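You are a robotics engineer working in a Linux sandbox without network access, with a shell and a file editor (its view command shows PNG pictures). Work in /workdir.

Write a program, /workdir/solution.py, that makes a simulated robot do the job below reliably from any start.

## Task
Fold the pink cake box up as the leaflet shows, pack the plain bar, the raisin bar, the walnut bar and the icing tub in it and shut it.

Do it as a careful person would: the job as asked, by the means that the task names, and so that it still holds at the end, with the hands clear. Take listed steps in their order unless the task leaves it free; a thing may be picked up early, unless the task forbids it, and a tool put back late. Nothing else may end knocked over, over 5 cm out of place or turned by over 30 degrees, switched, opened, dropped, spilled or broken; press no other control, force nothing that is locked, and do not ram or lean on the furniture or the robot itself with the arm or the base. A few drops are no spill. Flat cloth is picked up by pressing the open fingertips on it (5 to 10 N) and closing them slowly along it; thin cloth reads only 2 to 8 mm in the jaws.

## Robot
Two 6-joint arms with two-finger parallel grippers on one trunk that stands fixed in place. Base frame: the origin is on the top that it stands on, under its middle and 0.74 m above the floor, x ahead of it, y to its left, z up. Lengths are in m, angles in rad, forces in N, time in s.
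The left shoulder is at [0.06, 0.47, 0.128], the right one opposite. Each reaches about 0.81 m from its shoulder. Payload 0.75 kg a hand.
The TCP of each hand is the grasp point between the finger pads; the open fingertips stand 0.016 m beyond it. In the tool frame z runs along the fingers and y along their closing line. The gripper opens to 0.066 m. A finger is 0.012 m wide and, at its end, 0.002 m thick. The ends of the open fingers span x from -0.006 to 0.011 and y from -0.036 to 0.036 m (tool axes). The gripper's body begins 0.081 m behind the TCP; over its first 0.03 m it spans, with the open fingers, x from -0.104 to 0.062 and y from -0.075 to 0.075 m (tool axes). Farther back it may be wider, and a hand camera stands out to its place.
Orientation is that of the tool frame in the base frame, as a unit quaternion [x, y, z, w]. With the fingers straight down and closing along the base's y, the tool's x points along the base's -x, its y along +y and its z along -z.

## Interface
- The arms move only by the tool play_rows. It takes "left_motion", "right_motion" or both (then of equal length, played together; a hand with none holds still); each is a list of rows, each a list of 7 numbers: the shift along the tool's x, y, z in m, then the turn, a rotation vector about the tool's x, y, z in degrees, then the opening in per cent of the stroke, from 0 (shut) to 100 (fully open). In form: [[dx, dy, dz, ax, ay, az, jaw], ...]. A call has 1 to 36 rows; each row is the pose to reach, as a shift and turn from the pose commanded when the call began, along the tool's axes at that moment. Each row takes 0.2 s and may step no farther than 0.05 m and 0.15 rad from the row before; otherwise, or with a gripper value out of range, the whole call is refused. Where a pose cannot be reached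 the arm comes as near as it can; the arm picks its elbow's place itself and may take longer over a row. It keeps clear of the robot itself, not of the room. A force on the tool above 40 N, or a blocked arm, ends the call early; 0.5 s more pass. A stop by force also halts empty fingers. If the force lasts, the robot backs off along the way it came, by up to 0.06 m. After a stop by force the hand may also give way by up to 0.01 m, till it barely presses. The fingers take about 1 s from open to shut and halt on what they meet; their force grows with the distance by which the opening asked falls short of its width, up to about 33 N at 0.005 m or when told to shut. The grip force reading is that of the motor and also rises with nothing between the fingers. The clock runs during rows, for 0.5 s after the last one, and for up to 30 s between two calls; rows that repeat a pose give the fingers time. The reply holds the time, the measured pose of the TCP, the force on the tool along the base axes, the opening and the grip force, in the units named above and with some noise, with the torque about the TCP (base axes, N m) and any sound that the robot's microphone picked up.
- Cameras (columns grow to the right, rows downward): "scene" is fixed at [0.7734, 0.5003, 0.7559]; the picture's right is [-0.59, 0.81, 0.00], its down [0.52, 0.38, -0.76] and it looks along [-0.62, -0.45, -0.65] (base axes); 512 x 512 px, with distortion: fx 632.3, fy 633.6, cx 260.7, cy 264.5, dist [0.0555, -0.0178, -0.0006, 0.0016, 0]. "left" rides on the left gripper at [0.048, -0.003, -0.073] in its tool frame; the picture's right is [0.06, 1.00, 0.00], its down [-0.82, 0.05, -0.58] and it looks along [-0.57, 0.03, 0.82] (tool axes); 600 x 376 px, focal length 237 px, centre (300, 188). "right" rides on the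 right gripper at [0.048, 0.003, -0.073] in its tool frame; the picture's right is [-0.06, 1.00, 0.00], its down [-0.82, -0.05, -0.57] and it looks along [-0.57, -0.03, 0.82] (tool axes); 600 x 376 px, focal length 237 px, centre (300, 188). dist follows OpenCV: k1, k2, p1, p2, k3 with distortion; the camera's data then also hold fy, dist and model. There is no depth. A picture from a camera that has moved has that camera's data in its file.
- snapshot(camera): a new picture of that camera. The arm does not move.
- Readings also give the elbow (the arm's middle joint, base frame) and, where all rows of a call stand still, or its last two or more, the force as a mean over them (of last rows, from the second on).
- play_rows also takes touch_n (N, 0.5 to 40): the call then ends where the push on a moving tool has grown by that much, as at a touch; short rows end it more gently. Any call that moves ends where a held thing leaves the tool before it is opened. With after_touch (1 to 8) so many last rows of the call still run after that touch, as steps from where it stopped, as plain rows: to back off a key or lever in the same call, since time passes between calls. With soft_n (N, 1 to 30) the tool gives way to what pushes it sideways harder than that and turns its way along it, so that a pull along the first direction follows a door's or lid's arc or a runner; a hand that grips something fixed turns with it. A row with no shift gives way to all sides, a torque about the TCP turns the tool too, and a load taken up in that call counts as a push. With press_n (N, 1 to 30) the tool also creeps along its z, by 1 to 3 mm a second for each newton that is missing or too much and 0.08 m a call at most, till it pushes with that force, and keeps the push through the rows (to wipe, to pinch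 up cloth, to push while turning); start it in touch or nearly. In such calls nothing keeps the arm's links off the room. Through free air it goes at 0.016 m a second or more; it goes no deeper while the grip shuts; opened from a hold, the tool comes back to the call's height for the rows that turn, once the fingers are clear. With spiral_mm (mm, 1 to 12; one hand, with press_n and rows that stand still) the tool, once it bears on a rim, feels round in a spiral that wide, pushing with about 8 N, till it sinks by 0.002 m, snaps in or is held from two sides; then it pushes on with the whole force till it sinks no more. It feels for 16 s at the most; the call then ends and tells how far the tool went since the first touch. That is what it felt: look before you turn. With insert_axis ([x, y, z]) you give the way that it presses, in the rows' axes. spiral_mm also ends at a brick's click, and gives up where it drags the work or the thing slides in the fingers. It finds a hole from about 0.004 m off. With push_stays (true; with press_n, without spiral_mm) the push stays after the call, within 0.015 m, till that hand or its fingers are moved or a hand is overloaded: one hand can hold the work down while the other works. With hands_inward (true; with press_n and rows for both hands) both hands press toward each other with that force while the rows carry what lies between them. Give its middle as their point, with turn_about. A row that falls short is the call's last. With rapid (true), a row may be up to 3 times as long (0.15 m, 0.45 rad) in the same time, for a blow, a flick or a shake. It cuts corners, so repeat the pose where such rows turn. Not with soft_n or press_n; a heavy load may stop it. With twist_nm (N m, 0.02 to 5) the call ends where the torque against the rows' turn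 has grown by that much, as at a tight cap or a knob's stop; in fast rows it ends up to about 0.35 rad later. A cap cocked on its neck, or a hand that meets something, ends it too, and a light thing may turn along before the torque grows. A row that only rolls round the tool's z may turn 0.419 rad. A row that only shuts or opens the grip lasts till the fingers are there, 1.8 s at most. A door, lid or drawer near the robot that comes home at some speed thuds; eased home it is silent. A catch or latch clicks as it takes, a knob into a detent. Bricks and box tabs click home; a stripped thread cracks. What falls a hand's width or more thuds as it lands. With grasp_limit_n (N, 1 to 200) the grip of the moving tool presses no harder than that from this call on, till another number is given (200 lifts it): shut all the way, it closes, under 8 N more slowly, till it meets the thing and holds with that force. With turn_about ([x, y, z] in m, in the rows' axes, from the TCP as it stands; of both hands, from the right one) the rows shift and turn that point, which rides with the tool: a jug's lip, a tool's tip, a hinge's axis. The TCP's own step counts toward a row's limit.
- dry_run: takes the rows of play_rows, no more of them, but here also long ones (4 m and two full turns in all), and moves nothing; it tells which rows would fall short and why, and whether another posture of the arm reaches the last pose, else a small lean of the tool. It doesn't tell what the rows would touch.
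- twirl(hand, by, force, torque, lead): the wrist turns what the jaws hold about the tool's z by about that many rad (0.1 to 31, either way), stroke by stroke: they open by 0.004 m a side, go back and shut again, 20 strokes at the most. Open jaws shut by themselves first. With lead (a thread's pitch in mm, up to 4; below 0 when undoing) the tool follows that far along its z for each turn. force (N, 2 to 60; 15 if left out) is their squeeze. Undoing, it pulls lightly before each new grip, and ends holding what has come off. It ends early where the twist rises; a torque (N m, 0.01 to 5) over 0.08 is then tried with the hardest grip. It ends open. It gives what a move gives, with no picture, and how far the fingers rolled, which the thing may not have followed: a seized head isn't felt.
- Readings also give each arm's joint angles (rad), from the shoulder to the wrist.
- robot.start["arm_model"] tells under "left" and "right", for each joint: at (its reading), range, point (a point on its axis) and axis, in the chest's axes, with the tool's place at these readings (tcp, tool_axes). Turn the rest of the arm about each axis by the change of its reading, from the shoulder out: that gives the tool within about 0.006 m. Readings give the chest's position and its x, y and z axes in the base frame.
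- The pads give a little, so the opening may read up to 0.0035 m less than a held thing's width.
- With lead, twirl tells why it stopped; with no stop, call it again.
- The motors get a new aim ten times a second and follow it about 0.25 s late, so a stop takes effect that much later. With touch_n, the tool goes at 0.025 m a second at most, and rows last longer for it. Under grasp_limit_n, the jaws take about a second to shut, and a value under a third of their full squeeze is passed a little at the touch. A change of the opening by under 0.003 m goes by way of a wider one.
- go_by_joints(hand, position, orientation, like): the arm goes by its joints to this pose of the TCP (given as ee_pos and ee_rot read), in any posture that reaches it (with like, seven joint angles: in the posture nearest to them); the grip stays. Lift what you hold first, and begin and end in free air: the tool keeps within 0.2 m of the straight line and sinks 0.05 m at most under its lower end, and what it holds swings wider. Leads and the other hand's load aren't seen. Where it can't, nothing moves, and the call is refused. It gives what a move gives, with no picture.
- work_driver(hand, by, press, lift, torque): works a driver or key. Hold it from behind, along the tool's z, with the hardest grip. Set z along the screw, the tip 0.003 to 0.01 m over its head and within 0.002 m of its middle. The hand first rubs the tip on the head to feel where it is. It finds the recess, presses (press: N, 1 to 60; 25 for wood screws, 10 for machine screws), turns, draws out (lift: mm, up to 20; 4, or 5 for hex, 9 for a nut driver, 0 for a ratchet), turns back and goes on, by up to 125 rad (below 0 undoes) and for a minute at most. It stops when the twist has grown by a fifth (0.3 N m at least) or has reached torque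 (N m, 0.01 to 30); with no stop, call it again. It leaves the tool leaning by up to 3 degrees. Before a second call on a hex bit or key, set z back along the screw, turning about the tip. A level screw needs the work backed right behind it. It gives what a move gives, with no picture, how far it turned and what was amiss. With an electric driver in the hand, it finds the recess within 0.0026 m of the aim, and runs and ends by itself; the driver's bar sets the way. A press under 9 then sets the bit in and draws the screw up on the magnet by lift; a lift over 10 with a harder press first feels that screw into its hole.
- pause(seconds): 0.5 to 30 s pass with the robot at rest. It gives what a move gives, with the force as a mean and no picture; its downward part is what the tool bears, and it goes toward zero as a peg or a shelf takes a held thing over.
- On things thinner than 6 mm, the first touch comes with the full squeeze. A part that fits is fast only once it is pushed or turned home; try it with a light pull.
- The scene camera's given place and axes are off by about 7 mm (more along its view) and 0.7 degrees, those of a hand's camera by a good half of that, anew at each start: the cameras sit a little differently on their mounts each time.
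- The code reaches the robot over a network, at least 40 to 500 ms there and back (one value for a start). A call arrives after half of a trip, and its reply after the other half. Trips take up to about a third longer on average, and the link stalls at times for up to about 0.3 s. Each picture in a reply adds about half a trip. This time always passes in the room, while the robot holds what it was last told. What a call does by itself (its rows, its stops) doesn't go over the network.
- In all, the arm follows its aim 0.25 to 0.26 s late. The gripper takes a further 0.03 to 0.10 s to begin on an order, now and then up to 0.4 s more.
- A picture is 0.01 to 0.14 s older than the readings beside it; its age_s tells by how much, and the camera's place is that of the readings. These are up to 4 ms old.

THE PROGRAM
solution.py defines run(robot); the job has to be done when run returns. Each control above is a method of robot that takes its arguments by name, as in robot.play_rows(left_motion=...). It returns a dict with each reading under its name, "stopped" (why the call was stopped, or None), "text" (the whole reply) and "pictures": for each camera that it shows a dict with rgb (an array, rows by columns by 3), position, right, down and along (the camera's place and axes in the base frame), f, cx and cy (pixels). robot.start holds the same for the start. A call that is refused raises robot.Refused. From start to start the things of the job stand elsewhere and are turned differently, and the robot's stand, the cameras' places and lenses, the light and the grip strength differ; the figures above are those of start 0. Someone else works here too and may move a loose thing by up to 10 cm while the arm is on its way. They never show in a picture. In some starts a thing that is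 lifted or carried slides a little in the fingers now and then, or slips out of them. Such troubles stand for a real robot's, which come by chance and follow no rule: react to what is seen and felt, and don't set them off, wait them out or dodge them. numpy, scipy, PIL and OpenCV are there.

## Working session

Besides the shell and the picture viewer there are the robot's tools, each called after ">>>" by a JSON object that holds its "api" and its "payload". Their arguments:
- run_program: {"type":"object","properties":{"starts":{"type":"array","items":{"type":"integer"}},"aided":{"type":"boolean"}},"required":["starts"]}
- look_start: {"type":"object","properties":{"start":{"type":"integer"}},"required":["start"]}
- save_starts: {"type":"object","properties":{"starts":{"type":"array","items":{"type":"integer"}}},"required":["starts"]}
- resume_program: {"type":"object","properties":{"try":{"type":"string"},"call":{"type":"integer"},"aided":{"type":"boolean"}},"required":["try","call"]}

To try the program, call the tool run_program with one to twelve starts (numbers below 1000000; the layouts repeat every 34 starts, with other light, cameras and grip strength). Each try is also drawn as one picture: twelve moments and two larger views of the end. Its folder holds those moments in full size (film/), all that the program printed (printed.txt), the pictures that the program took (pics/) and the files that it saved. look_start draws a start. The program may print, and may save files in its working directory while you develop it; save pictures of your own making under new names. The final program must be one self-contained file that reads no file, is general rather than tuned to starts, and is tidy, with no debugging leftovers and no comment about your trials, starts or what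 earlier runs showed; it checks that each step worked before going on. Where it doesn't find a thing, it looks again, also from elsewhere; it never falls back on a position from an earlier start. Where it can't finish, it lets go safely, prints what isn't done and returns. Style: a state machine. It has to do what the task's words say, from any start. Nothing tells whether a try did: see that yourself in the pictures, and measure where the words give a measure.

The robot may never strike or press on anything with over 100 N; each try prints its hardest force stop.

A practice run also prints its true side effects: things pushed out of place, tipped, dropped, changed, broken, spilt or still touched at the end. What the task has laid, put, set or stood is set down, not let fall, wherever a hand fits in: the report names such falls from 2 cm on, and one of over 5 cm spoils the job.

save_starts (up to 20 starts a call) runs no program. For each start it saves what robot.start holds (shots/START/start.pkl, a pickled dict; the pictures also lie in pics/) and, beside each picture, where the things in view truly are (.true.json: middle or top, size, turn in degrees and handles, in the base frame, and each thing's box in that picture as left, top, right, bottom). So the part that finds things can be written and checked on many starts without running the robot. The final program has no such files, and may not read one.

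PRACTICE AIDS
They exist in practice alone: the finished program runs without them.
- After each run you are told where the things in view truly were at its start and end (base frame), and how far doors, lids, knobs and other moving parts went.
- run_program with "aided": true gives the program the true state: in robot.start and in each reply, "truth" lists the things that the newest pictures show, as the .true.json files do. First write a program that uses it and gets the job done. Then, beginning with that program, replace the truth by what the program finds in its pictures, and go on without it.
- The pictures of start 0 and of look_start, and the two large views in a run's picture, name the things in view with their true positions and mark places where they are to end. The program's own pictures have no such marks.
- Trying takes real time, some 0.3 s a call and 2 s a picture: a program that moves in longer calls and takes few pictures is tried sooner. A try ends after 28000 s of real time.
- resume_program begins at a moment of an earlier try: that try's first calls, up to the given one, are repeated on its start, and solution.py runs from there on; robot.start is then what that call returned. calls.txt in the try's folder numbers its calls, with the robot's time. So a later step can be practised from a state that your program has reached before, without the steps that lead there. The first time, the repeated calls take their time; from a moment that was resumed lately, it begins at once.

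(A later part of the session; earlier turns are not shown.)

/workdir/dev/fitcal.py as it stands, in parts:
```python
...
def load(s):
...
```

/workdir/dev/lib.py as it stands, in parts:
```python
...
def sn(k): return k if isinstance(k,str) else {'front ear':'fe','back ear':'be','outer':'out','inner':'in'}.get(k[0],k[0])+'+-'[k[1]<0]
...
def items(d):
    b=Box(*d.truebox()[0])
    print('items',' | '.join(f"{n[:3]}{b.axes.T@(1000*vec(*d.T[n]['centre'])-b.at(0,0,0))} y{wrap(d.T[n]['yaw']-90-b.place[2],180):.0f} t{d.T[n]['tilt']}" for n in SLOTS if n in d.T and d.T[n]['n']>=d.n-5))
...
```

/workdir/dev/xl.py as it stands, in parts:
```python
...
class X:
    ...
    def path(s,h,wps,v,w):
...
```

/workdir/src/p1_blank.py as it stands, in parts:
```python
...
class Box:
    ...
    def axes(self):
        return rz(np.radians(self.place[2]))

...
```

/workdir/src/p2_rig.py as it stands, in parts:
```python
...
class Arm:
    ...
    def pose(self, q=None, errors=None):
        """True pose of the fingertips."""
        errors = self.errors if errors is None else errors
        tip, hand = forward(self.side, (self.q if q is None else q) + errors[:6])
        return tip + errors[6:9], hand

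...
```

```bash
cd /workdir; export OMP_NUM_THREADS=1 OPENBLAS_NUM_THREADS=1; cat > dev/h3.py <<'E'
import sys; sys.path.insert(0,'/workdir/dev')
from lib import *
L=pickle.load(open(f'/workdir/runs/{sys.argv[1]}/log.pkl','rb')); a,b=int(sys.argv[2]),int(sys.argv[3]); keys=sys.argv[4:]
last={}
for n,name,r,cams,tb,err,*_ in L:
    if a<=n<=b and tb and name!="snapshot":
        B=Box(*tb[0]); s=f"{n} t{r['clock']:.0f} {tb[0]} tilt{tb[2]}"
        for side in SIDES:
            arm=Arm(side,r); arm.errors=err[side]
            if np.abs(arm.q-last.get(side,0)).max()>.004: s+=f" {arm.name[0]}{B.own(arm.pose()[0]).round()} F{(B.axes.T@arm.force).round()} w{arm.width:.0f}"
            last[side]=arm.q
        print(s,' '.join(f'{sn(k)}={v:.0f}' for k,v in tb[1].items() if sn(k) in keys))
E
python dev/h3.py 046_start3 63 78 back lid be- wing-; echo; python dev/h3.py 046_start29 102 118 back lid be- wing-; echo; python dev/h3.py 046_start2 65 84 back lid be- wing-; echo;  python dev/h3.py 046_start23 59 77 back lid be- wing-
```

```text
63 t158 [296. -96.  26.] tilt16 r[-268. -451.  295.] F[ 0. -0. -1.] w66 l[ 98. -74. -12.] F[-0. -1.  2.] w0 be-=0 back=-1 wing-=0 lid=0
64 t162 [296. -96.  26.] tilt18 r[-117. -123.  151.] F[-2.  1. -0.] w66 be-=0 back=-1 wing-=0 lid=-0
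65 t163 [296. -96.  26.] tilt18 r[-117. -124.  154.] F[-0.  0. -1.] w66 be-=0 back=-1 wing-=0 lid=-0
66 t166 [296. -96.  26.] tilt19 r[-117. -124.   32.] F[ 1. -1.  0.] w66 be-=0 back=-1 wing-=0 lid=-0
67 t167 [297. -96.  26.] tilt19 r[-116. -122.   35.] F[ 3. -0. -2.] w66 be-=0 back=-1 wing-=0 lid=-0
68 t169 [297. -95.  26.] tilt19 r[-116.  -70.   35.] F[ 2. -2. -1.] w66 be-=0 back=-1 wing-=0 lid=-0
69 t170 [289. -93.  26.] tilt5 l[102. -79.  36.] F[ 0. -1. -2.] w0 be-=2 back=-1 wing-=2 lid=-0
70 t172 [289. -93.  26.] tilt5 l[ 24.  18. 110.] F[ 1. -5. -1.] w0 be-=2 back=-1 wing-=2 lid=-0
71 t174 [289. -93.  26.] tilt5 l[26. -6. 12.] F[-1.  4.  3.] w0 be-=6 back=1 wing-=2 lid=-0
72 t176 [288. -91.  25.] tilt4 l[27. -6.  7.] F[-1. -1.  4.] w0 be-=13 back=4 wing-=2 lid=-1
73 t179 [288. -91.  25.] tilt0 l[25. -6.  5.] F[ 1.  2. 26.] w0 be-=16 back=15 wing-=9 lid=-0
75 t180 [287. -91.  24.] tilt0 r[-106.  -75.   30.] F[ 3. -7. -5.] w66 be-=18 back=13 wing-=9 lid=0
76 t181 [285. -90.  22.] tilt0 r[-102.  -72.   34.] F[ 3. -6. -4.] w66 be-=23 back=17 wing-=7 lid=1
77 t186 [281. -91.  19.] tilt11 r[-44. -88.  82.] F[  2.  -3. -11.] w61 l[28. -7. 12.] F[-2.  7. 27.] w0 be-=8 back=70 wing-=-38 lid=10
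78 t188 [280. -91.  18.] tilt10 r[-64. -91.  76.] F[ 4. -4. -5.] w5 l[28. -7. 10.] F[-0.  7. 28.] w0 be-=8 back=76 wing-=-50 lid=27

102 t237 [ 297. -101.   26.] tilt6 r[-256. -445.  295.] F[ 0.  0. -1.] w66 l[106. -74.  -2.] F[-0. -1.  2.] w0 back=-1 lid=0 be-=0 wing-=0
103 t242 [ 297. -101.   26.] tilt8 r[-109. -122.  151.] F[-3.  2. -0.] w66 back=-1 lid=-0 be-=0 wing-=0
104 t242 [ 297. -101.   26.] tilt8 r[-111. -120.  154.] F[-2. -0. -2.] w66 back=-1 lid=-0 be-=0 wing-=0
105 t245 [ 297. -101.   26.] tilt8 r[-109. -120.   30.] F[ 0. -1.  2.] w66 back=-1 lid=-0 be-=0 wing-=0
106 t246 [ 297. -101.   26.] tilt9 r[-107. -120.   37.] F[ 3. -1. -1.] w66 back=-1 lid=-0 be-=0 wing-=0
107 t247 [ 297. -101.   26.] tilt9 r[-108. -121.   34.] F[1. 0. 1.] w66 back=-1 lid=-0 be-=0 wing-=0
108 t248 [302. -87.  21.] tilt9 r[-109.  -88.   34.] F[ 3. -1. -2.] w66 back=-2 lid=-0 be-=0 wing-=0
109 t250 [302. -86.  22.] tilt4 l[ 99. -79.  58.] F[ 0. -1. -1.] w0 back=-1 lid=-0 be-=0 wing-=1
110 t252 [302. -86.  22.] tilt3 l[ 15.  13. 109.] F[ 1. -6.  0.] w0 back=-1 lid=-1 be-=0 wing-=1
111 t254 [302. -87.  22.] tilt3 l[18. -4. 13.] F[-1.  4.  1.] w0 back=-1 lid=-1 be-=2 wing-=1
112 t255 [302. -87.  21.] tilt4 l[19. -5.  9.] F[-1.  5.  3.] w0 back=2 lid=-1 be-=6 wing-=1
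113 t258 [303. -89.  21.] tilt0 l[18. -5.  6.] F[ 0.  8. 27.] w0 back=11 lid=-1 be-=10 wing-=6
115 t260 [303. -88.  18.] tilt0 r[-100.  -75.   32.] F[ 3. -5. -4.] w66 l[18. -6.  6.] F[ 1.  7. 25.] w0 back=10 lid=-0 be-=23 wing-=1
116 t260 [302. -88.  16.] tilt0 r[-100.  -75.   33.] F[ 4. -7. -5.] w66 l[19. -6.  6.] F[-1.  7. 28.] w0 back=12 lid=-0 be-=24 wing-=0
117 t265 [297. -90.  12.] tilt6 r[-40. -88.  80.] F[  2.  -4. -12.] w60 l[20. -6. 10.] F[-1.  4. 26.] w0 back=76 lid=10 be-=11 wing-=-47
118 t267 [297. -90.  11.] tilt6 r[-59. -93.  72.] F[ 3. -5. -7.] w2 back=82 lid=12 be-=11 wing-=-51

65 t157 [297. -97.  26.] tilt11 r[-263. -439.  292.] F[ 1.  0. -1.] w66 l[ 97. -74.  -7.] F[ 1. -2.  2.] w0 be-=0 back=-1 wing-=0 lid=0
66 t162 [298. -97.  26.] tilt14 r[-120. -118.  151.] F[-2.  0.  0.] w66 l[ 95. -72.  -9.] F[-0.  2.  2.] w0 be-=0 back=-1 wing-=1 lid=0
67 t163 [298. -97.  26.] tilt14 r[-120. -116.  155.] F[-2.  1.  0.] w66 be-=0 back=-1 wing-=1 lid=0
68 t165 [298. -97.  26.] tilt15 r[-119. -119.   30.] F[ 0. -1.  2.] w66 be-=0 back=-1 wing-=1 lid=0
69 t166 [298. -97.  26.] tilt15 r[-117. -117.   36.] F[ 2. -1. -2.] w66 be-=0 back=-1 wing-=1 lid=0
70 t167 [298. -96.  26.] tilt15 r[-122. -117.   36.] F[-1.  1.  1.] w66 be-=0 back=-1 wing-=1 lid=0
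71 t168 [298. -96.  26.] tilt15 r[-117. -119.   33.] F[-2.  1.  1.] w66 be-=0 back=-1 wing-=1 lid=0
72 t170 [301. -89.  23.] tilt15 r[-116.  -75.   35.] F[ 2. -2. -2.] w66 be-=0 back=-1 wing-=1 lid=-0
73 t172 [298. -85.  23.] tilt5 l[ 96. -75.  44.] F[-0. -1. -3.] w0 be-=-0 back=-1 wing-=2 lid=-0
74 t174 [298. -85.  23.] tilt5 l[ 12.  12. 112.] F[ 2. -5. -1.] w0 be-=-0 back=-1 wing-=2 lid=-0
75 t176 [299. -86.  22.] tilt5 l[16. -3. 10.] F[-1.  5.  3.] w0 be-=9 back=3 wing-=2 lid=-0
76 t177 [299. -87.  22.] tilt6 l[18. -4. 10.] F[-1.  5.  3.] w0 be-=10 back=4 wing-=2 lid=-0
77 t178 [299. -87.  22.] tilt5 l[17. -5. 10.] F[ 1. -2.  3.] w0 be-=10 back=5 wing-=2 lid=-0
78 t179 [297. -85.  22.] tilt4 l[16. -5.  9.] F[ 1. -2.  4.] w0 be-=11 back=7 wing-=4 lid=-0
79 t182 [296. -85.  22.] tilt0 l[18. -4.  6.] F[ 2.  3. 27.] w0 be-=15 back=15 wing-=9 lid=-0
81 t184 [296. -84.  20.] tilt0 r[-109.  -76.   32.] F[ 3. -7. -5.] w66 be-=17 back=14 wing-=12 lid=1
82 t185 [295. -84.  18.] tilt0 r[-108.  -74.   33.] F[ 3. -8. -5.] w66 be-=20 back=16 wing-=12 lid=1
83 t189 [290. -84.  14.] tilt0 r[-50. -82.  92.] F[-2.  1. -3.] w60 l[18. -5.  6.] F[-1.  3. 29.] w0 be-=5 back=82 wing-=2 lid=3
84 t192 [290. -84.  14.] tilt0 r[-73. -84.  85.] F[-0. -1.  3.] w2 l[17. -5.  6.] F[-0.  1. 27.] w0 be-=5 back=88 wing-=8 lid=-11

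59 t151 [304. -92.  24.] tilt16 r[-257. -451.  295.] F[ 1. -0. -1.] w66 l[ 93. -71. -13.] F[-0. -1.  1.] w0 back=-1 be-=0 wing-=0 lid=0
60 t155 [305. -92.  24.] tilt18 r[-123. -121.  151.] F[-3.  0. -0.] w66 back=-1 be-=0 wing-=0 lid=-0
61 t156 [305. -92.  24.] tilt18 r[-123. -119.  154.] F[-2.  2. -1.] w66 back=-1 be-=0 wing-=0 lid=-0
62 t159 [304. -92.  24.] tilt19 r[-123. -119.   31.] F[ 1. -1.  1.] w66 l[ 92. -70. -15.] F[ 1. -1.  0.] w0 back=-1 be-=0 wing-=0 lid=-0
63 t160 [304. -92.  24.] tilt19 r[-120. -119.   36.] F[ 0.  0. -2.] w66 back=-1 be-=0 wing-=0 lid=-0
64 t160 [304. -92.  24.] tilt19 r[-120. -120.   35.] F[-1.  1.  1.] w66 back=-1 be-=0 wing-=0 lid=-0
65 t162 [305. -91.  24.] tilt20 r[-118.  -66.   35.] F[-0. -1.  0.] w66 back=-1 be-=1 wing-=0 lid=-0
66 t164 [304. -89.  26.] tilt7 r[-119.  -64.   35.] F[ 0. -0. -1.] w66 l[ 87. -74.  36.] F[ 0. -1. -3.] w0 back=-1 be-=1 wing-=2 lid=-0
67 t166 [304. -89.  26.] tilt7 l[ 16.  22. 110.] F[ 1. -5. -0.] w0 back=-1 be-=1 wing-=2 lid=-0
68 t168 [306. -93.  24.] tilt10 l[16.  6. 12.] F[1. 5. 3.] w0 back=6 be-=4 wing-=7 lid=0
69 t169 [307. -94.  24.] tilt9 l[17.  4. 12.] F[ 2. -3.  5.] w0 back=7 be-=5 wing-=8 lid=1
70 t170 [303. -92.  24.] tilt5 l[17.  5. 10.] F[ 1. -0.  7.] w0 back=11 be-=7 wing-=11 lid=2
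71 t171 [303. -92.  24.] tilt5 back=12 be-=8 wing-=11 lid=2
72 t174 [303. -92.  24.] tilt0 r[-115.  -65.   35.] F[-1. -1. -1.] w66 l[16.  5.  7.] F[ 1.  6. 28.] w0 back=18 be-=16 wing-=21 lid=2
74 t176 [303. -92.  24.] tilt0 r[-115.  -66.   33.] F[ 2. -2. -3.] w66 back=17 be-=15 wing-=22 lid=2
75 t176 [303. -92.  24.] tilt0 back=17 be-=15 wing-=22 lid=2
76 t180 [303. -92.  24.] tilt0 r[-67. -73.  88.] F[-1.  1. -4.] w60 l[17.  5.  6.] F[ 1.  4. 27.] w0 back=68 be-=4 wing-=11 lid=4
77 t183 [303. -93.  24.] tilt0 r[-86. -71.  82.] F[1. 0. 0.] w1 back=75 be-=4 wing-=7 lid=1
```

```bash
cd /workdir; cut -c1-220 runs/046_start5/out.txt | sed -n '1,5p;128,178p' | sed -E 's/ (top|out|in|be|fe)[+-]=[0-9]+//g'
```

```text
survey [0.9 1.1 1.1 1.7 1.1 1.4 0.6 2.3 2.7 1.2 0.9]
Trying to survey the blank: the pictures of the blank do not agree
survey [0.8 1.3 1.3 0.8 1.1 1.6 1.3 1.1 0.5 2.5 2.3 1.2 0.7]
gauge [-5.5 -0.3 -0.2] edge 341.5
MARK 73 surveyed
[497]   gripped box[240.  -2.  -1.] back=88 lid=-34 wing+=91
[497]     l tip[-112.   310.    14.4] F[ 1.1 -0.5  0.5] w39
[503]   low box[240.  -2.  -1.] back=88 front=87 lid=-34 wing+=91
[503]     l tip[-19.8  38.8  18.4] F[ 0.5  0.  -3.2] w39
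[505]   open box[240.  -2.  -1.] back=88 front=87 lid=-34 wing+=91
[505]     l tip[-19.9  40.8   9.9] F[-1.1 -0.1  1.6] w47
== pack the raisin bar 1 t=1332 [513]  box[239.  -1.  -1.] back=88 front=87 wing-=92 lid=-34 wing+=91
   seen [-0.4  0.8  0.6] wing-=97/92
items pla[-39.3 -40.7  12. ] y2 t0 | rai[-39.7  41.3  12. ] y0 t0 | wal[-180.2  297.9   20. ] y5 t0 | ici[-249.3  302.7   21. ] y1 t0
   in box Thing(place=array([-38.4,  39.6,   2. ]), heading=np.float64(-89.36531515576922), score=0.7704542279243469)
   [515] seek [ 60.5 301.   10. ] h-90 s0.80 ('err', array([2. , 1.3, 0. ]))
   [517] spot [ 57.5 299.   10. ] h-87 s0.83 ('err', array([-1. , -0.7,  0. ]))
Trying to pack the walnut bar: the walnut bar has gone from its place
== pack the walnut bar 1 t=1367 [528]  box[239.  -1.  -1.] back=88 wing-=92 lid=-34 wing+=91
   seen [-0.3  0.8  0.5] 
items pla[-39.3 -40.7  12. ] y2 t0 | rai[-39.7  41.3  12. ] y0 t0 | wal[-121.9  277.9   20. ] y13 t0 | ici[-249.3  302.7   21. ] y1 t0
   in box None
   [530] seek [116.5 280.   10. ] h-78 s0.80 ('err', array([-0. ,  1.3,  0. ]))
   [532] spot [114.5 279.   10. ] h-78 s0.83 ('err', array([-2. ,  0.3,  0. ]))
   [534] spot [114.5 279.   10. ] h-78 s0.79 ('err', array([-2. ,  0.3,  0. ]))
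  STOP[536] stopped in row 5 (left hand): the force on the tool passed its limit at 51 N (the readings are from after the 
Trying to pack the walnut bar: stopped in row 5 (left hand): the force on the tool passed its limit at 51 N (the readings are from after the stop); the commanded pose is now the measured one
== pack the walnut bar 2 t=1404 [543]  box[239.  -1.  -1.] back=88 wing-=92 lid=-34 wing+=91
   seen [-0.4  1.6  0.5] tuck=8/1
items pla[-39.3 -40.7  12. ] y2 t0 | rai[-39.7  41.3  12. ] y0 t0 | wal[-121.9  277.9   20. ] y13 t0 | ici[-249.3  302.7   21. ] y1 t0
   in box None
   [545] seek [116.5 279.   10. ] h-78 s0.80 ('err', array([-0. ,  0.3,  0. ]))
   [547] spot [114.5 279.   10. ] h-78 s0.82 ('err', array([-2. ,  0.3,  0. ]))
   [552] spot [114.5 279.   10. ] h-78 s0.80 ('err', array([-2. ,  0.3,  0. ]))
  STOP[554] stopped in row 5 (left hand): the force on the tool passed its limit at 41 N (the readings are from after the 
Trying to pack the walnut bar: stopped in row 5 (left hand): the force on the tool passed its limit at 41 N (the readings are from after the stop); the commanded pose is now the measured one
== pack the walnut bar 3 t=1445 [561]  box[239.  -1.  -1.] back=88 wing-=92 lid=-34 wing+=91
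   seen [-0.4  1.3  0.5] 
items pla[-39.3 -40.7  12. ] y2 t0 | rai[-39.7  41.3  12. ] y0 t0 | wal[-121.9  277.9   20. ] y13 t0 | ici[-249.3  302.7   21. ] y1 t0
   in box None
   [563] seek [116.5 280.   10. ] h-78 s0.80 ('err', array([-0. ,  1.3,  0. ]))
   [565] spot [115.5 278.   10. ] h-78 s0.81 ('err', array([-1. , -0.7,  0. ]))
   [570] spot [114.5 279.   10. ] h-78 s0.79 ('err', array([-2. ,  0.3,  0. ]))
[576]   gripped box[239.  -1.  -1.] back=88 lid=-34 wing+=91
[576]     l tip[-122.9  277.5   13.2] F[ 0.3 -0.4  5.5] w39
[581]   low box[239.  -1.  -1.] back=88 front=87 lid=-34
[581]     l tip[ 15.5 -35.7  13.4] F[ 2.5 -7.7 -0.9] w39
[583]   open box[239.  -1.  -1.] back=88 front=87 lid=-34
[583]     l tip[ 16.  -35.6   9.2] F[ 0.  -1.   0.1] w47
== pack the walnut bar 4 t=1507 [590]  box[239.  -1.  -1.] back=88 front=87 wing-=92 lid=-34 wing+=91
   seen [-0.5  1.1  0.5] 
items pla[-39.3 -40.7  12. ] y2 t0 | rai[-39.7  41.3  12. ] y0 t0 | wal[ 15.6 -35.7  12. ] y1 t0 | ici[-249.3  302.7   21. ] y1 t0
   in box Thing(place=array([ 15.4, -33.8,   2. ]), heading=np.float64(-89.272603461944), score=0.8104374408721924)
   [592] seek [-10.5 305.   10. ] h-90 s0.86 ('err', array([-0. , -0.7,  0. ]))
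   [594] spot [-11.5 303.   10. ] h-90 s0.87 ('err', array([-1. , -2.7,  0. ]))
   [599] spot [-12.5 303.   10. ] h-90 s0.88 ('err', array([-2. , -2.7,  0. ]))
```

```bash
cd /workdir; cut -c1-240 runs/046_start0/out.txt | sed -n '112,136p' | sed -E 's/ (top|out|in|be|fe)[+-]=[0-9]+//g'; echo; grep -n -B14 -A16 "pack the walnut bar 1" runs/046_start19/out.txt | cut -c1-240 | sed -E 's/ (top|out|in|be|fe)[+-]=[0-9]+//g'
```

```text
items pla[-37.5 -42.3  12. ] y3 t0 | rai[-59.9 312.1  20. ] y1 t0 | wal[-130.3  292.6   20. ] y10 t0 | ici[-200.3  291.2   21. ] y6 t0
   in box Thing(place=array([-38., -40.,   2.]), heading=np.float64(-87.00739582667148), score=0.8392645716667175)
   [414] seek [178.5 312.   10. ] h-90 s0.76 ('err', array([-3.5, -0.6,  0. ]))
   [416] spot [179.5 314.   10. ] h-90 s0.81 ('err', array([-2.5,  1.4,  0. ]))
   [421] spot [179.5 314.   10. ] h-90 s0.78 ('err', array([-2.5,  1.4,  0. ]))
[426]   gripped box[232.  -4.  -2.] back=86 front=88 lid=-32 wing+=92
[426]     l tip[-60.2 314.6  13.1] F[-0.7  0.1 -0.1] w39
  STOP[428] stopped in row 12 (left hand): the held thing left the tool; the commanded pose is now the measured one
Trying to pack the raisin bar: stopped in row 12 (left hand): the held thing left the tool; the commanded pose is now the measured one
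== pack the raisin bar 1 t=1015 [435]  box[232.  -4.  -2.] back=86 wing-=89 front=88 lid=-32 wing+=92
   seen [-1.  -0.3  0.6] 
items pla[-37.5 -42.3  12. ] y3 t0 | rai[-13.  227.7  20. ] y2 t0 | wal[-130.3  292.6   20. ] y10 t0 | ici[-200.3  291.2   21. ] y6 t0
   in box None
   [437] seek [222.5 229.   10. ] h-90 s0.75 ('err', array([-3.5,  2.4,  0. ]))
   [439] spot [224.5 227.   10. ] h-90 s0.80 ('err', array([-1.5,  0.4,  0. ]))
   [441] spot [224.5 228.   10. ] h-90 s0.72 ('err', array([-1.5,  1.4,  0. ]))
[445]   gripped box[232.  -4.  -2.] back=86 front=88 lid=-32 wing+=92
[445]     l tip[-10.8 228.6  17. ] F[ 0.4 -0.4 -0.8] w39
[449]   low box[232.  -4.  -2.] back=86 front=88 lid=-32 wing+=92
[449]     l tip[-21.1  40.2  14.1] F[-0.4  0.3  6.9] w39
[451]   open box[232.  -4.  -2.] back=86 front=88 lid=-32 wing+=92
[451]     l tip[-17.4  42.6   7.8] F[-0.3 -0.5  0.7] w47
== pack the raisin bar 2 t=1062 [459]  box[231.  -4.  -1.] back=86 wing-=89 front=88 lid=-32 wing+=92
   seen [-1.3  0.4  0.2] 
items pla[-38.3 -41.7  12. ] y3 t0 | rai[-39.7  39.3  12. ] y1 t0 | wal[-124.2  294.9   20. ] y9 t0 | ici[-194.2  294.7   21. ] y5 t0

138-[505]   gripped box[235.   0.  -2.] front=88 back=86 lid=-31 wing+=92
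139-[505]     l tip[-78.6 278.1  13.4] F[0.  0.  5.3] w39
140-[508]   low box[235.   0.  -2.] front=88 back=86 lid=-31 wing+=92
141-[508]     l tip[-18.9  40.7  13.5] F[ 0.1 -0.3  0.8] w39
142-[510]   open box[235.   0.  -2.] front=88 back=86 lid=-31 wing+=92
143-[510]     l tip[-22.1  41.3   7.5] F[-0.7  1.9  0.4] w47
144-== pack the raisin bar 1 t=1191 [518]  box[234.   0.  -2.] front=88 back=86 wing-=93 lid=-31 wing+=92
145-   seen [-0.   0.3  0.3] 
146-items pla[-36.5 -44.3  12. ] y6 t0 | rai[-39.4  40.6  12. ] y0 t0 | wal[-150.1  258.9   20. ] y9 t0 | ici[-219.1  257.5   21. ] y5 t0
147-   in box Thing(place=array([-38.3,  40.8,   2. ]), heading=np.float64(-88.22306266722765), score=0.6623033881187439)
148-   [520] seek [ 89.5 263.   10. ] h-83 s0.81 ('err', array([1.3, 1.1, 0. ]))
149-   [522] spot [ 87.5 262.   10. ] h-83 s0.82 ('err', array([-0.7,  0.1,  0. ]))
150-   [527] spot [154.5 291.   10. ] h0 s0.45 ('err', array([-6.7, 16.1,  0. ]))
151-Trying to pack the walnut bar: the walnut bar has gone from its place
152:== pack the walnut bar 1 t=1226 [537]  box[234.   0.  -2.] back=86 wing-=93 lid=-31 wing+=92
153-   seen [-0.1 -0.1  0.2] tuck=8/1
154-items pla[-36.5 -44.3  12. ] y6 t0 | rai[-39.4  40.6  12. ] y0 t0 | wal[-77.6 274.5  20. ] y14 t0 | ici[-219.1  257.5   21. ] y5 t0
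155-   in box None
156-   [539] seek [161.5 276.   10. ] h-77 s0.80 ('err', array([0.3, 1.1, 0. ]))
157-   [541] spot [161.5 275.   10. ] h-78 s0.82 ('err', array([0.3, 0.1, 0. ]))
158-   [546] spot [161.5 276.   10. ] h-78 s0.79 ('err', array([0.3, 1.1, 0. ]))
159-[554]   gripped box[234.   0.  -2.] front=88 back=86 lid=-31 wing+=92
160-[554]     l tip[-75.6 276.6  15.8] F[ 1.  -0.6  0.5] w39
161-[557]   low box[234.   0.  -2.] front=88 back=86 lid=-31
162-[557]     l tip[ 16.2 -36.4  14.4] F[ 0.3 -0.8  1.2] w39
163-[559]   open box[234.   0.  -2.] front=88 back=86 lid=-31
164-[559]     l tip[ 15.6 -35.4   5. ] F[-0.7  0.9  0.3] w47
165-== pack the walnut bar 2 t=1277 [566]  box[234.   0.  -2.] front=88 back=86 wing-=93 lid=-31 wing+=92
166-   seen [-0.3 -0.2  0.3] 
167-items pla[-39.5 -42.4  12. ] y1 t0 | rai[-39.4  40.6  12. ] y0 t0 | wal[ 16.4 -38.5  12. ] y0 t0 | ici[-219.1  257.5   21. ] y5 t0
168-   in box Thing(place=array([ 16.1, -37.5,   2. ]), heading=np.float64(-88.26810326901166), score=0.7925004959106445)
```

```bash
cd /workdir; export OMP_NUM_THREADS=1 OPENBLAS_NUM_THREADS=1; python dev/h3.py 046_start5 531 537 ; python dev/h3.py 046_start5 546 555;  python dev/h3.py 046_start5 564 577; python dev/h3.py 046_start0 424 431; grep -v "^\[" runs/046_start0/printed.txt | tail -5; ls runs/046_start0 | grep -v png | grep -v state | tr '\n' ' '; sed -n 250,391p src/p3_vision.py
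```

```text
531 t1378 [239.  -1.  -1.] tilt0 r[  25. -606.  291.] F[ 1. -0. -1.] w65 l[-126.  280.   83.] F[-1. -0.  1.] w66 
533 t1381 [239.  -1.  -1.] tilt0 l[-130.  278.   39.] F[ 1. -1.  2.] w52 
535 t1384 [239.  -1.  -1.] tilt0 l[-130.  277.   14.] F[-0. -1.  3.] w52 
536 t1386 [239.  -1.  -1.] tilt0 r[  25. -606.  292.] F[ 0.  1. -0.] w65 l[-129.  278.    8.] F[-0.  3.  5.] w52 
537 t1389 [239.  -1.  -1.] tilt0 l[-129.  276.   64.] F[-0. -1. -3.] w66 
546 t1415 [239.  -1.  -1.] tilt0 r[  26. -603.  295.] F[ 2.  0. -1.] w65 l[-128.  280.   83.] F[-1. -1.  2.] w66 
548 t1417 [239.  -1.  -1.] tilt0 l[-132.  278.   39.] F[ 1. -1.  2.] w60 
549 t1419 [239.  -1.  -1.] tilt0 l[-129.  279.   38.] F[-0.  2.  1.] w60 
550 t1420 [239.  -1.  -1.] tilt0 
551 t1421 [239.  -1.  -1.] tilt0 l[-129.  275.   43.] F[-0. -0. -3.] w60 
553 t1424 [239.  -1.  -1.] tilt0 l[-129.  278.   14.] F[-0. -1.  2.] w60 
554 t1426 [239.  -1.  -1.] tilt0 l[-129.  277.    8.] F[0. 2. 6.] w60 
555 t1430 [239.  -1.  -1.] tilt0 l[-129.  276.   64.] F[-0. -0. -2.] w66 
564 t1456 [239.  -1.  -1.] tilt0 r[  25. -604.  292.] F[ 0. -1. -1.] w65 l[-128.  279.   85.] F[ 1. -0.  2.] w66 
566 t1459 [239.  -1.  -1.] tilt0 l[-130.  278.   35.] F[1. 0. 3.] w52 
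567 t1460 [239.  -1.  -1.] tilt0 l[-127.  277.   39.] F[-1. -0. -2.] w52 
568 t1461 [239.  -1.  -1.] tilt0 l[-128.  275.   43.] F[ 2. -1. -3.] w52 
569 t1463 [239.  -1.  -1.] tilt0 l[-130.  276.   40.] F[ 0. -0.  0.] w52 
571 t1466 [239.  -1.  -1.] tilt0 l[-130.  279.   15.] F[ 1. -0.  1.] w52 
572 t1467 [239.  -1.  -1.] tilt0 l[-130.  278.   13.] F[ 1. -1.  0.] w52 
573 t1469 [239.  -1.  -1.] tilt0 l[-130.  278.    7.] F[-7.  8. 37.] w52 
574 t1470 [239.  -1.  -1.] tilt0 l[-128.  274.   26.] F[ 1.  0. -2.] w52 
575 t1472 [239.  -1.  -1.] tilt0 l[-130.  278.   13.] F[-0. -1.  3.] w52 
576 t1474 [239.  -1.  -1.] tilt0 l[-130.  278.   13.] F[ 0. -0.  6.] w39 
577 t1475 [239.  -1.  -1.] tilt0 l[-131.  277.   44.] F[ 0.  1. -3.] w39 
424 t991 [232.  -4.  -2.] tilt0 r[  51. -596.  295.] F[ 0.  1. -1.] w66 l[-61. 314.  16.] F[ 2. -2. -1.] w60 
425 t992 [232.  -4.  -2.] tilt0 l[-65. 316.  14.] F[-1.  0.  0.] w60 
426 t994 [232.  -4.  -2.] tilt0 
427 t996 [232.  -4.  -2.] tilt0 l[-64. 314.  46.] F[ 1. -1. -3.] w39 
428 t999 [232.  -4.  -2.] tilt0 l[ 12. 164.  57.] F[-0. -1.  0.] w4 
429 t1002 [232.  -4.  -2.] tilt0 l[ 13. 164. 110.] F[ 0. -1. -3.] w18 
430 t1003 [232.  -4.  -2.] tilt0 l[ 12. 166. 159.] F[ 1.  0. -2.] w18 
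431 t1009 [232.  -4.  -2.] tilt0 r[  -3. -183.  192.] F[0. 1. 2.] w66 l[-15. 189. 193.] F[ 3. -2.  1.] w66 
END done {'pack the raisin bar': 2} t=1311 real 2491s
calls.txt film log.pkl out.txt pics printed.txt solution.py                 (axes, shift), (_, crease, axis, _) = frames[name], PANELS[name]
                moment = np.cross(points - axes @ vec(*crease, 0) - shift, gradient) @ (axes @ vec(*axis, 0))
                slopes[:, column] = np.radians(moment) * np.isin(owners, [NUMBERS[n] for n in CARRIED[name]])
            slopes[:, first + 6 * k:first + 6 * k + 6] = -np.c_[gradient, np.cross(points - view.place, gradient)]
            blocks.append((slopes, miss, weight))
        slopes, miss, weight = (np.concatenate(parts) for parts in zip(*blocks))
        scale, trust = max(radius / 4, 0.7), weight / (1 + (miss / radius) ** 2)
        for _ in range(6):
            information = slopes.T @ (slopes * trust[:, None]) / (2 * scale) ** 2
            step = np.linalg.solve(information + np.diag(prior), slopes.T @ (trust * miss) / (2 * scale) ** 2 - prior * total)
            trust = weight / (1 + ((miss - slopes @ step) / scale) ** 2) ** 2
        total += step
        box.place += step[:3]
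        for name, change in zip(names, step[3:]):
            box.angles[name] += change
        for view, change in zip(views, step[first:].reshape(-1, 6)):
            view.place, view.axes = view.place + change[:3], turn(change[3:]) @ view.axes
    return box, information, float(trust.sum())


def read_box(views, before, expected):
    """The box as some pictures show it after a step that may have done all, part or none of what was expected."""
    changed = [name for name in HINGES if abs(expected.angles[name] - before.angles[name]) > 12]
    guesses = []
    for share in (1, 0.6, 0) if changed else (1,):
        box = expected.bent({name: ramp(share, (0, 1), (before.angles[name], expected.angles[name])) for name in changed})
        box = best_fitting(views, [box, search_place(views, box, 120, 36)[0]])
        box = fit_box(views, box, (8, 6, 4), (4, 4, 2), dict.fromkeys(changed, 4.0), (1e-3, 1e-6))[0]
        guesses += [box, search_angles(views, box, changed, 30, 10, 2.5)]
    box, free = best_fitting(views, guesses), list(HINGES)
    for side in SIDES:
        if box.rolled(side):
            box = box.bent(rolled_angles(side))
            box = best_fitting(views, [box, box.bent({("outer", side): 51, ("top", side): 50, ("inner", side): 45})])
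        if box.rolled(side):
            free = [name for name in free if name not in rolled_angles(side)]
    box = fit_box(views, box, (6, 4), (3, 3, 1.5), dict.fromkeys(free, 3.0))[0]
    box = search_angles(views, search_angles(views, box, free, 42, 7, 2.5), free, 6, 1.5, 1.5)
    box = fit_box(views, box, (4, 3, 3), (2, 2, 1), dict.fromkeys(free, 1.5))[0]
    return box.bent({name: float(np.clip(box.angles[name], *LIMITS[name])) for name in free})


ERROR_SD = vec(0.012, 0.012, 0.012, 0.06, 0.05, 0.06, 5, 5, 5, 3, 3, 3, 0.005, 0.005, 0.005)
FINGER_CORNERS = np.array([[7.0, -33.3, 0], [7.0, 33.3, 0]])


def corner_rays(arm, errors):
    """Where the far corners of the open fingertips lie before the hand's camera, at unit depth."""
    place, axes = camera_mount(arm.side)
    local = (FINGER_CORNERS - place - errors[9:12]) @ turn(errors[12:15]) @ axes
    return local[:, :2] / local[:, 2:]


def find_fingertips(arm, views):
    """The same corners as the pictures show them: the fingers are what stays dark in all of them."""
    light = np.percentile([view.light for view in views], 85, axis=0)
    rays = []
    for ray, inward in zip(corner_rays(arm, np.zeros(15)), (1, -1)):
        offsets = np.stack(np.meshgrid(*[np.arange(-28, 28, 0.25)] * 2), -1)
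        uv = ray * views[0].focal + views[0].centre + offsets
        patch = sample(light, uv)
        dark = uv[patch < 0.45 * np.percentile(patch, 2) + 0.55 * np.percentile(patch, 90)]
        if not 0.03 < len(dark) / patch.size < 0.7:
            return None
        rays.append((dark[np.argmax(dark @ vec(0.55 * inward, -0.84))] - views[0].centre) / views[0].focal)
    return np.array(rays)


def calibrate(rig, box, sightings, fingertips):
    """The arms' errors and the blank's place that best explain where the hand cameras were seen to be.

    A sighting is (arm, joints, camera place and axes in the box frame, root of their information matrix).
    Gives the blank and how far each sighting stays off, in standard deviations.
    """
    def misfit(x):
        errors, there = {RIGHT: x[3:18] * ERROR_SD, LEFT: x[18:] * ERROR_SD}, Box(*(box.place + x[:3]))
        parts = [x[:3] / 50, x[3:]]
        for arm, q, place, axes, root in sightings:
            own_place, own_axes = arm.camera(q, errors[arm.side])
            miss = root @ np.r_[there.axes.T @ (own_place - there.at(0, 0, 0)) - place,
                                turn_of(there.axes.T @ own_axes @ axes.T)]
            parts.append(miss / (1 + (miss @ miss) / 20) ** 0.35)
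        for arm, rays in fingertips.items():
            miss = (corner_rays(arm, errors[arm.side]) - rays).ravel() / 0.005
            parts.append(miss / (1 + (miss @ miss) / 20) ** 0.35)
        return np.concatenate(parts)

    start = np.r_[np.zeros(3), rig.arms[RIGHT].errors / ERROR_SD, rig.arms[LEFT].errors / ERROR_SD]
    result = least_squares(misfit, start, method="lm", xtol=1e-4, ftol=1e-4)
    rig.arms[RIGHT].errors, rig.arms[LEFT].errors = result.x[3:18] * ERROR_SD, result.x[18:] * ERROR_SD
    return Box(*(box.place + result.x[:3])), np.linalg.norm(result.fun[33:][:6 * len(sightings)].reshape(-1, 6), axis=1)


def sight(view, box, doubt):
    """Where a hand's camera was, seen from the flat blank; None if too little of the blank shows."""
    radii = [r for r in (50, 50, 35, 35, 25, 18, 12, 8, 6, 4, 3, 3) if r <= 50 * doubt]
    _, information, support = fit_box([view], box, radii, camera_sd=(20 * doubt, 0.08 * doubt))
    if support < 40:
        return None
    into_box = np.kron(np.eye(2), box.axes.T)
    spread = np.linalg.inv(information[3:, 3:] + np.diag([1e-4] * 3 + [10.0] * 3))
    spread = into_box @ spread @ into_box.T + np.diag([0.6 ** 2] * 3 + [0.002 ** 2] * 3)
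    return (view.arm, view.q, box.axes.T @ (view.place - box.at(0, 0, 0)), box.axes.T @ view.axes,
            np.linalg.inv(np.linalg.cholesky(spread)))



# ---------------------------------------------------------------- seeing the things to pack

Thing = namedtuple("Thing", "place heading score")  # place: the middle of its underside


def match_thing(views, name, guess, reach, swing, cell, step):
    """The place near a guess at which a thing's top, with nothing like it around, fits the pictures best."""
    span, half = int(reach / cell), int(50 / cell)
    xs, ys = guess.place[:2, None] + cell * np.arange(-span - half, span + half + 1)
    tints = {label: np.max([view.on_plane(view.tint(label), xs, ys, guess.place[2] + 20) for view in views], 0)
             for label in LABELS}
    own, cake = tints.pop(name), tints.pop("plain bar", None)
    cake, foreign = own if cake is None else cake, sum(tints.values())
    grid = cell * np.stack(np.meshgrid(*[np.arange(-half, half + 1)] * 2, indexing="ij"), -1)
    best = guess._replace(score=-np.inf)
    for heading in [guess.heading] if name == TUB else guess.heading + np.arange(-swing, swing + step / 2, step):
        along, across = np.abs(grid @ vec(cos(heading), sin(heading))), np.abs(grid @ vec(-sin(heading), cos(heading)))
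        beyond = np.hypot(along, across) - 21 if name == TUB else np.maximum(along - 37, across - 19.5)
        top, fringe = np.clip(0.5 - beyond / cell, 0, 1), np.clip(np.minimum(beyond, 6 - beyond) / cell + 0.5, 0, 1)
        label = top * (along < 22)
        rim = np.clip(np.minimum(-beyond, 6 + beyond) / cell + 0.5, 0, 1)
        food = own if name == TUB else np.maximum(own, cake)
        score = sum(cv2.matchTemplate(image, (weight * mask / mask.sum()).astype(np.float32), cv2.TM_CCORR)
                    for image, mask, weight in ((own - foreign, label, 0.6), (food - foreign, rim, 0.4), (food, fringe, -0.3)))
        i, j = np.unravel_index(np.argmax(score), score.shape)
        if score[i, j] > best.score:
            best = Thing(vec(xs[i + half], ys[j + half], guess.place[2]), wrap(heading + 90, 180) - 90, float(score[i, j]))
    return best


def find_thing(views, name, near, reach, height):
    """A thing that lies at a height within a reach of a point; None if it does not show."""
    thing = match_thing(views, name, Thing(vec(*near[:2], height), -90, 0), reach, 90, 3.0, 10)
    thing = match_thing(views, name, thing, 12, 9, 1.0, 1.5)
    return thing if thing.score > 0.33 else None
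```

```bash
cd /workdir; export OMP_NUM_THREADS=1 OPENBLAS_NUM_THREADS=1; ls runs/046_start5/0[0-3]*png | tr '\n' ' '; python dev/show.py a 4 0.62 runs/046_start5/0{04,06,08,10,12,14,16,18}_right.png runs/046_start5/0{21,23,25,27,29,31,33,35}_left.png; sed -n 1,249p src/p3_vision.py
```

```text
runs/046_start5/002_scene.png runs/046_start5/004_right.png runs/046_start5/006_right.png runs/046_start5/008_right.png runs/046_start5/010_right.png runs/046_start5/012_right.png runs/046_start5/014_right.png runs/046_start5/016_right.png runs/046_start5/018_right.png runs/046_start5/021_left.png runs/046_start5/023_left.png runs/046_start5/025_left.png runs/046_start5/027_left.png runs/046_start5/029_left.png runs/046_start5/031_left.png runs/046_start5/033_left.png runs/046_start5/035_left.png runs/046_start5/038_scene.png 
# ---------------------------------------------------------------- seeing the card

LABELS = {"plain bar": (28, 16, 0.24), "raisin bar": (290, 34, 0.14), "walnut bar": (104, 30, 0.2),
          "icing tub": (212, 18, 0.18)}  # hue, its spread, least saturation; the cake has the plain label's colour
TUB = "icing tub"


def sample(image, uv):
    return ndimage.map_coordinates(image, [uv[..., 1], uv[..., 0]], order=1, mode="nearest")


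def filled(uv, shape):
    return cv2.fillPoly(np.zeros(shape, np.uint8), [np.round(uv * 16).astype(np.int32)], 1, cv2.LINE_8, 4)


class View:
    """A picture, its camera, and which of its pixels show card or bare table."""

    def __init__(self, picture):
        self.rgb = np.asarray(picture["rgb"])
        self.place = 1000 * vec(*picture["position"])
        self.axes = Rotation.from_matrix(np.column_stack([picture[k] for k in ("right", "down", "along")])).as_matrix()
        self.focal = vec(picture["f"], picture.get("fy") or picture["f"])
        self.centre = vec(picture["cx"], picture["cy"])
        self.lens = picture.get("dist")
        self.arm = self.q = None
        red, green, blue = np.moveaxis(cv2.GaussianBlur(self.rgb.astype(np.float32), (0, 0), 0.7) + 4, 2, 0)
        self.magenta, self.warmth, self.light = np.log(red * blue / green ** 2), np.log(red / blue), red
        self.rosiness = (red + blue) / 2 - green
        likely = (self.magenta > 0.17) & (red > 110) & (np.abs(self.warmth - 0.25) < 0.3)
        magenta, warmth = (np.median(self.magenta[likely]), np.median(self.warmth[likely])) if likely.sum() > 300 \
            else (0.33, 0.25)
        deeper = self.magenta - magenta  # light that has bounced between pink faces is redder
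        self.card = ((deeper > -0.17) & (np.abs(self.warmth - warmth - 0.65 * np.maximum(deeper, 0) - 0.03) < 0.17)
                     & (red > np.where(deeper > -0.08, 48, 70))).astype(np.float32)
        self.table = ((self.magenta < magenta - 0.39) & (np.abs(self.warmth - warmth + 0.25) < 0.2)
                      & (green > 60)).astype(np.float32)
        high, low = np.max([red, green, blue], 0), np.min([red, green, blue], 0)
        glare = (red > 245) & (green < red)
        self.bare = (1 - self.card) * (high > 55) * (low > 0.5 * high) * ~glare  # where the card is surely not
        self.clear = np.ones_like(self.card)

    def ignore(self, mask):
        self.bare, self.clear = self.bare * (1 - mask), self.clear * (1 - mask)

    def tint(self, name):
        """How much each pixel has the colour of a thing's label."""
        hue, saturation, value = cv2.split(cv2.cvtColor(self.rgb.astype(np.float32) / 255, cv2.COLOR_RGB2HSV))
        middle, spread, pale = LABELS[name]
        return (np.clip((spread - np.abs(wrap(hue - middle))) / 5, 0, 1) * np.clip((saturation - pale) / 0.12, 0, 1)
                * (value > 0.13) * self.clear)

    def ride(self, arm):
        """Take the picture as that of a hand's camera, whose open fingers may hide card."""
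        place, axes = camera_mount(arm.side)
        hand = self.axes @ axes.T
        self.arm, self.q = arm, inverse(arm.side, self.place - hand @ place, hand, arm.q)
        self.place, self.axes = arm.camera(self.q)
        for tip, inward in zip(corner_rays(arm, arm.errors) * self.focal + self.centre, (1, -1)):
            wedge = tip + np.array([(5, -6), (10, 20), (-62, 290), (-300, 290), (-300, 45)]) * (inward, 1)
            self.ignore(filled(wedge, self.card.shape))

    def mind_pole(self):
        """The robot's pole may hide card too."""
        across = unit(np.cross(self.place, UP))
        upright = [across * x + UP * z for x, z in ((55, 0), (55, 90), (32, 90), (32, 400), (-32, 400), (-32, 90),
                                                    (-55, 90), (-55, 0))]
        self.ignore(self.cover([np.array(upright), np.array([rz(k) @ vec(58, 0, 10) for k in range(7)])]))

    def project(self, points):
        local = (points - self.place) @ self.axes
        depth = np.maximum(local[..., 2], 5.0)
        x, y = local[..., 0] / depth, local[..., 1] / depth
        if self.lens is not None:
            k1, k2, p1, p2, k3 = self.lens
            r = np.minimum(x * x + y * y, 1.0)
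            gain = 1 + k1 * r + k2 * r ** 2 + k3 * r ** 3
            x, y = x * gain + 2 * p1 * x * y + p2 * (r + 2 * x * x), y * gain + p1 * (r + 2 * y * y) + 2 * p2 * x * y
        return np.stack([x, y], -1) * self.focal + self.centre

    def holds(self, uv):
        rows, columns = self.card.shape
        return (uv[..., 0] > 1) & (uv[..., 0] < columns - 2) & (uv[..., 1] > 1) & (uv[..., 1] < rows - 2)

    def polygon(self, corners):
        """The pixels of a polygon's corners, cut off close before the camera."""
        depth, kept = (corners - self.place) @ self.axes[:, 2] - 10, []
        if depth.min() > 0:
            return self.project(corners)
        for a, b, da, db in zip(corners, np.roll(corners, -1, 0), depth, np.roll(depth, -1)):
            kept += [a] * int(da > 0) + ([a + (b - a) * da / (da - db)] if da * db < 0 else [])
        return self.project(np.array(kept)) if kept else np.full((3, 2), -9.0)

    def cover(self, polygons):
        """Mask of what some polygons in space cover in the picture."""
        return np.max([filled(self.polygon(corners), self.card.shape) for corners in polygons], 0)

    def on_plane(self, image, xs, ys, height):
        """An image laid out on a level plane: rows along x, columns along y; 0 beyond the picture."""
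        grid = np.stack(np.meshgrid(xs, ys, [height], indexing="ij"), -1)[:, :, 0]
        uv = self.project(grid)
        uv[(grid - self.place) @ self.axes[:, 2] < 10] = -9
        return cv2.remap(image, *np.moveaxis(uv.astype(np.float32), 2, 0), cv2.INTER_LINEAR)


def search_place(views, box, reach, swing, cell=4.0):
    """The place within a reach and a swing at which the box's rims lie on card in all views, and their share that does."""
    rims = np.vstack([RIMS[name][2][::2] @ axes.T + shift for name, (axes, shift) in Box(0, 0, 0, box.angles).frames().items()])
    span, half = int(reach / cell), int(np.hypot(*rims.T[:2]).max() / cell) + 1
    xs, ys = box.place[:2, None] + cell * np.arange(-span - half, span + half + 1)
    levels = np.round(rims[:, 2] / 8).astype(int)
    votes = {level: sum(view.on_plane(view.card - view.bare, xs, ys, 8 * level + HALF_CARD) for view in views)
             for level in set(levels)}
    best = (-np.inf, None)
    for yaw in box.place[2] + np.arange(-swing, swing + 1, 2):
        cells = np.round(rims @ rz(np.radians(yaw)).T / cell + half).astype(int)
        score = sum(votes[level][i:i + 2 * span + 1, j:j + 2 * span + 1] for (i, j, _), level in zip(cells, levels))
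        score = cv2.blur(score, (2, 2))
        i, j = np.unravel_index(np.argmax(score), score.shape)
        if score[i, j] > best[0]:
            best = (score[i, j], Box(xs[i + half] - cell / 2, ys[j + half] - cell / 2, yaw, box.angles))
    return best[1], best[0] / len(rims) / len(views)


def misfits(view, shapes, pixels=9000):
    """How badly each of some shapes explains a picture: card where its panels are, and each panel of one shade."""
    moving = [name for name in PANELS if any(np.abs(shape[name] - shapes[0][name]).max() > 0.01 for shape in shapes)]
    polygons = [{name: view.polygon(shape[name]) for name in moving or PANELS} for shape in shapes]
    corners = np.vstack([uv for own in polygons for uv in own.values()])
    size = view.card.shape[::-1]
    low, high = (np.clip(edge, 0, size).astype(int) for edge in (corners.min(0) - 6, corners.max(0) + 6))
    if (high - low).min() < 4:
        return np.zeros(len(shapes))
    stride = int(np.sqrt(np.prod(high - low) / pixels)) + 1
    window = np.s_[low[1]:high[1]:stride, low[0]:high[0]:stride]
    card, bare, shade = view.card[window], view.bare[window], np.log(view.light[window])
    x, y = ((np.arange(low[k], high[k], stride, dtype=np.float32) - view.centre[k]) / view.focal[k] for k in (0, 1))

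    def paint(labels, nearness, name, corners, uv):
        normal = np.cross(corners[1] - corners[0], corners[-1] - corners[0])
        a, b, c = normal @ view.axes / (normal @ (corners[0] - view.place) + 1e-6)
        own = (a * x + c) + b * y[:, None]
        shown = filled((uv - low) / stride, card.shape).view(bool) & (own > nearness)
        labels[shown], nearness[shown] = NUMBERS[name], own[shown]

    still = np.zeros(card.shape, int), np.full(card.shape, -1.0)
    for name in PANELS.keys() - polygons[0].keys():
        paint(*still, name, shapes[0][name], view.polygon(shapes[0][name]))
    costs, on_card = [], card > 0
    for shape, own in zip(shapes, polygons):
        labels, nearness = (layer.copy() for layer in still)
        for name, uv in own.items():
            paint(labels, nearness, name, shape[name], uv)
        owners, shades = labels[on_card], shade[on_card]
        means = np.bincount(owners, shades) / np.maximum(np.bincount(owners), 1)
        spread = 0.6 * np.minimum(((shades - means[owners]) / 0.3) ** 2, 1)
        costs.append(np.where(owners > 0, spread, 1).sum() + bare[labels > 0].sum())
    return np.array(costs) * stride ** 2


def best_fitting(views, boxes, extra=0.0):
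    shapes = [box.outlines() for box in boxes]
    return boxes[np.argmin(sum(misfits(view, shapes) for view in views) + extra)]


def search_angles(views, box, hinges, reach, step, cost=0.3):
    """Try each of some creases at other angles, alone and with the next crease bent back as far; a degree has a cost."""
    for hinge in hinges:
        kind, side = (hinge, None) if isinstance(hinge, str) else hinge
        fold = {("top", side): 0.5, ("inner", side): 0.5}
        moves = {"back": [{"back": 1, "lid": -1}], "lid": [{"lid": 1, "tuck": -1}], "inner": None,
                 "outer": [{hinge: 1} | {name: -share for name, share in fold.items()}]}.get(kind, [])
        for move in [] if moves is None else [fold] if kind == "top" else [{hinge: 1}] + moves:
            boxes, changes = [], []
            for change in np.arange(-reach, reach + 1, step):
                angles = {name: box.angles[name] + share * change for name, share in move.items()}
                if change == 0 or all(LIMITS[name][0] <= angle <= LIMITS[name][1] for name, angle in angles.items()):
                    boxes.append(box.bent(angles))
                    changes.append(abs(change))
            box = best_fitting(views, boxes, cost * vec(*changes))
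    return box


def find_table_edge(views):
    """The x at which the table's top ends in front."""
    xs, ys = np.arange(240, 460, 1.0), np.arange(-420, 420, 2.0)
    votes = 0
    for view in views:
        table = view.on_plane(view.table, xs, ys, 0)
        other = view.on_plane(1 - np.maximum(view.table, view.card), xs, ys, 0)
        inside, beyond = (ndimage.uniform_filter1d(a, 16, 0) for a in (table, other))
        votes = votes + (inside[:-16] * beyond[16:]).sum(1)
    return float(xs[np.argmax(votes) + 8] - 0.5)


def match_edges(view, box, radius):
    """Pair the box's silhouette with the card's edges in a picture: points, panels, gradients and misses in px."""
    frames, outlines = box.frames(), box.outlines()
    points = np.vstack([RIMS[name][0] @ axes.T + shift for name, (axes, shift) in frames.items()])
    ways = np.vstack([RIMS[name][1] @ axes.T for name, (axes, _) in frames.items()])
    owners = np.concatenate([[NUMBERS[name]] * len(RIMS[name][0]) for name in frames])
    faces = np.array([axes[:, 2] for axes, _ in frames.values()])[owners - 1]
    uv = view.project(points)
    slope = np.stack([view.project(points + e * 0.1) - uv for e in np.eye(3)], -1) * 10
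    normal = unit(np.einsum("nij,nj->ni", slope, ways)) @ np.array([[0, 1], [-1, 0]])
    cover = view.cover(outlines.values()).astype(np.float32)
    sides = [np.max([sample(cover, uv + s * d * normal) for d in (2.5, 5)], 0) > 0.3 for s in (1, -1)]
    normal[sides[0]] *= -1
    gradient = np.einsum("ni,nij->nj", normal, slope)
    keep = (sides[0] != sides[1]) & view.holds(uv) & ((points - view.place) @ view.axes[:, 2] > 25)
    points, owners, normal, gradient, uv, faces = (a[keep] for a in (points, owners, normal, gradient, uv, faces))
    uv = uv + normal * HALF_CARD * np.abs((gradient * faces).sum(1))[:, None]

    offsets = np.arange(-radius - 3, radius + 3.1, 0.5)
    line = uv[:, None] + offsets[:, None] * normal[:, None]
    card, bare, inside = (np.cumsum(np.pad(a, ((0, 0), (1, 0))), 1) / 6 for a in (
        sample(view.card, line), sample(view.table, line), view.holds(line).astype(float)))
    score = (2 * card[:, 6:-6] - card[:, :-12] - card[:, 12:]) * (inside[:, 12:] - inside[:, :-12] > 1.99)
    offsets, each = offsets[5:-6] + 0.25, np.arange(len(uv))
    best = np.argmax(score + 0.3 * (bare[:, 12:] - bare[:, 6:-6]) - 0.3 * np.abs(offsets) / radius, 1)
    miss = offsets[best]
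    profile = sample(view.rosiness, uv[:, None] + (miss[:, None] + np.arange(-3, 3.1, 0.5))[..., None] * normal[:, None])
    high, low = profile[:, :2].mean(1)[:, None], profile[:, -2:].mean(1)[:, None]
    miss = miss + 6.5 * (np.clip((profile - low) / np.maximum(high - low, 1), 0, 1).mean(1) - 0.5)
    beyond = uv + (miss + 3)[:, None] * normal
    weight = np.where(sample(view.table, beyond) > 0.5, 1.0, np.where(sample(view.light, beyond) > 75, 0.4, 0.1))
    weight = weight * (score[each, best] > 0.7)
    return points, owners, gradient, miss, weight


def fit_box(views, box, radii, place_sd=(1e-3,) * 3, angle_sd=None, camera_sd=(1.0, 0.004)):
    """Move the box, its creases and the cameras, each within its doubt, till the silhouettes fit the pictures.

    Gives the box, the information matrix (box, creases, cameras) and the number of edge points that agree.
    """
    angle_sd = angle_sd or {}
    box, names = box.bent({}), list(angle_sd)
    first = 3 + len(names)
    prior = 1 / vec(*place_sd, *angle_sd.values(), *([camera_sd[0]] * 3 + [camera_sd[1]] * 3) * len(views)) ** 2
    total = np.zeros(len(prior))
    for radius in radii:
        frames, blocks = box.frames(), []
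        for k, view in enumerate(views):
            points, owners, gradient, miss, weight = match_edges(view, box, radius)
            slopes = np.zeros((len(points), len(prior)))
            slopes[:, :2] = gradient[:, :2]
            slopes[:, 2] = np.radians(np.cross(points - box.at(0, 0, 0), gradient)[:, 2])
            for column, name in enumerate(names, 3):
```

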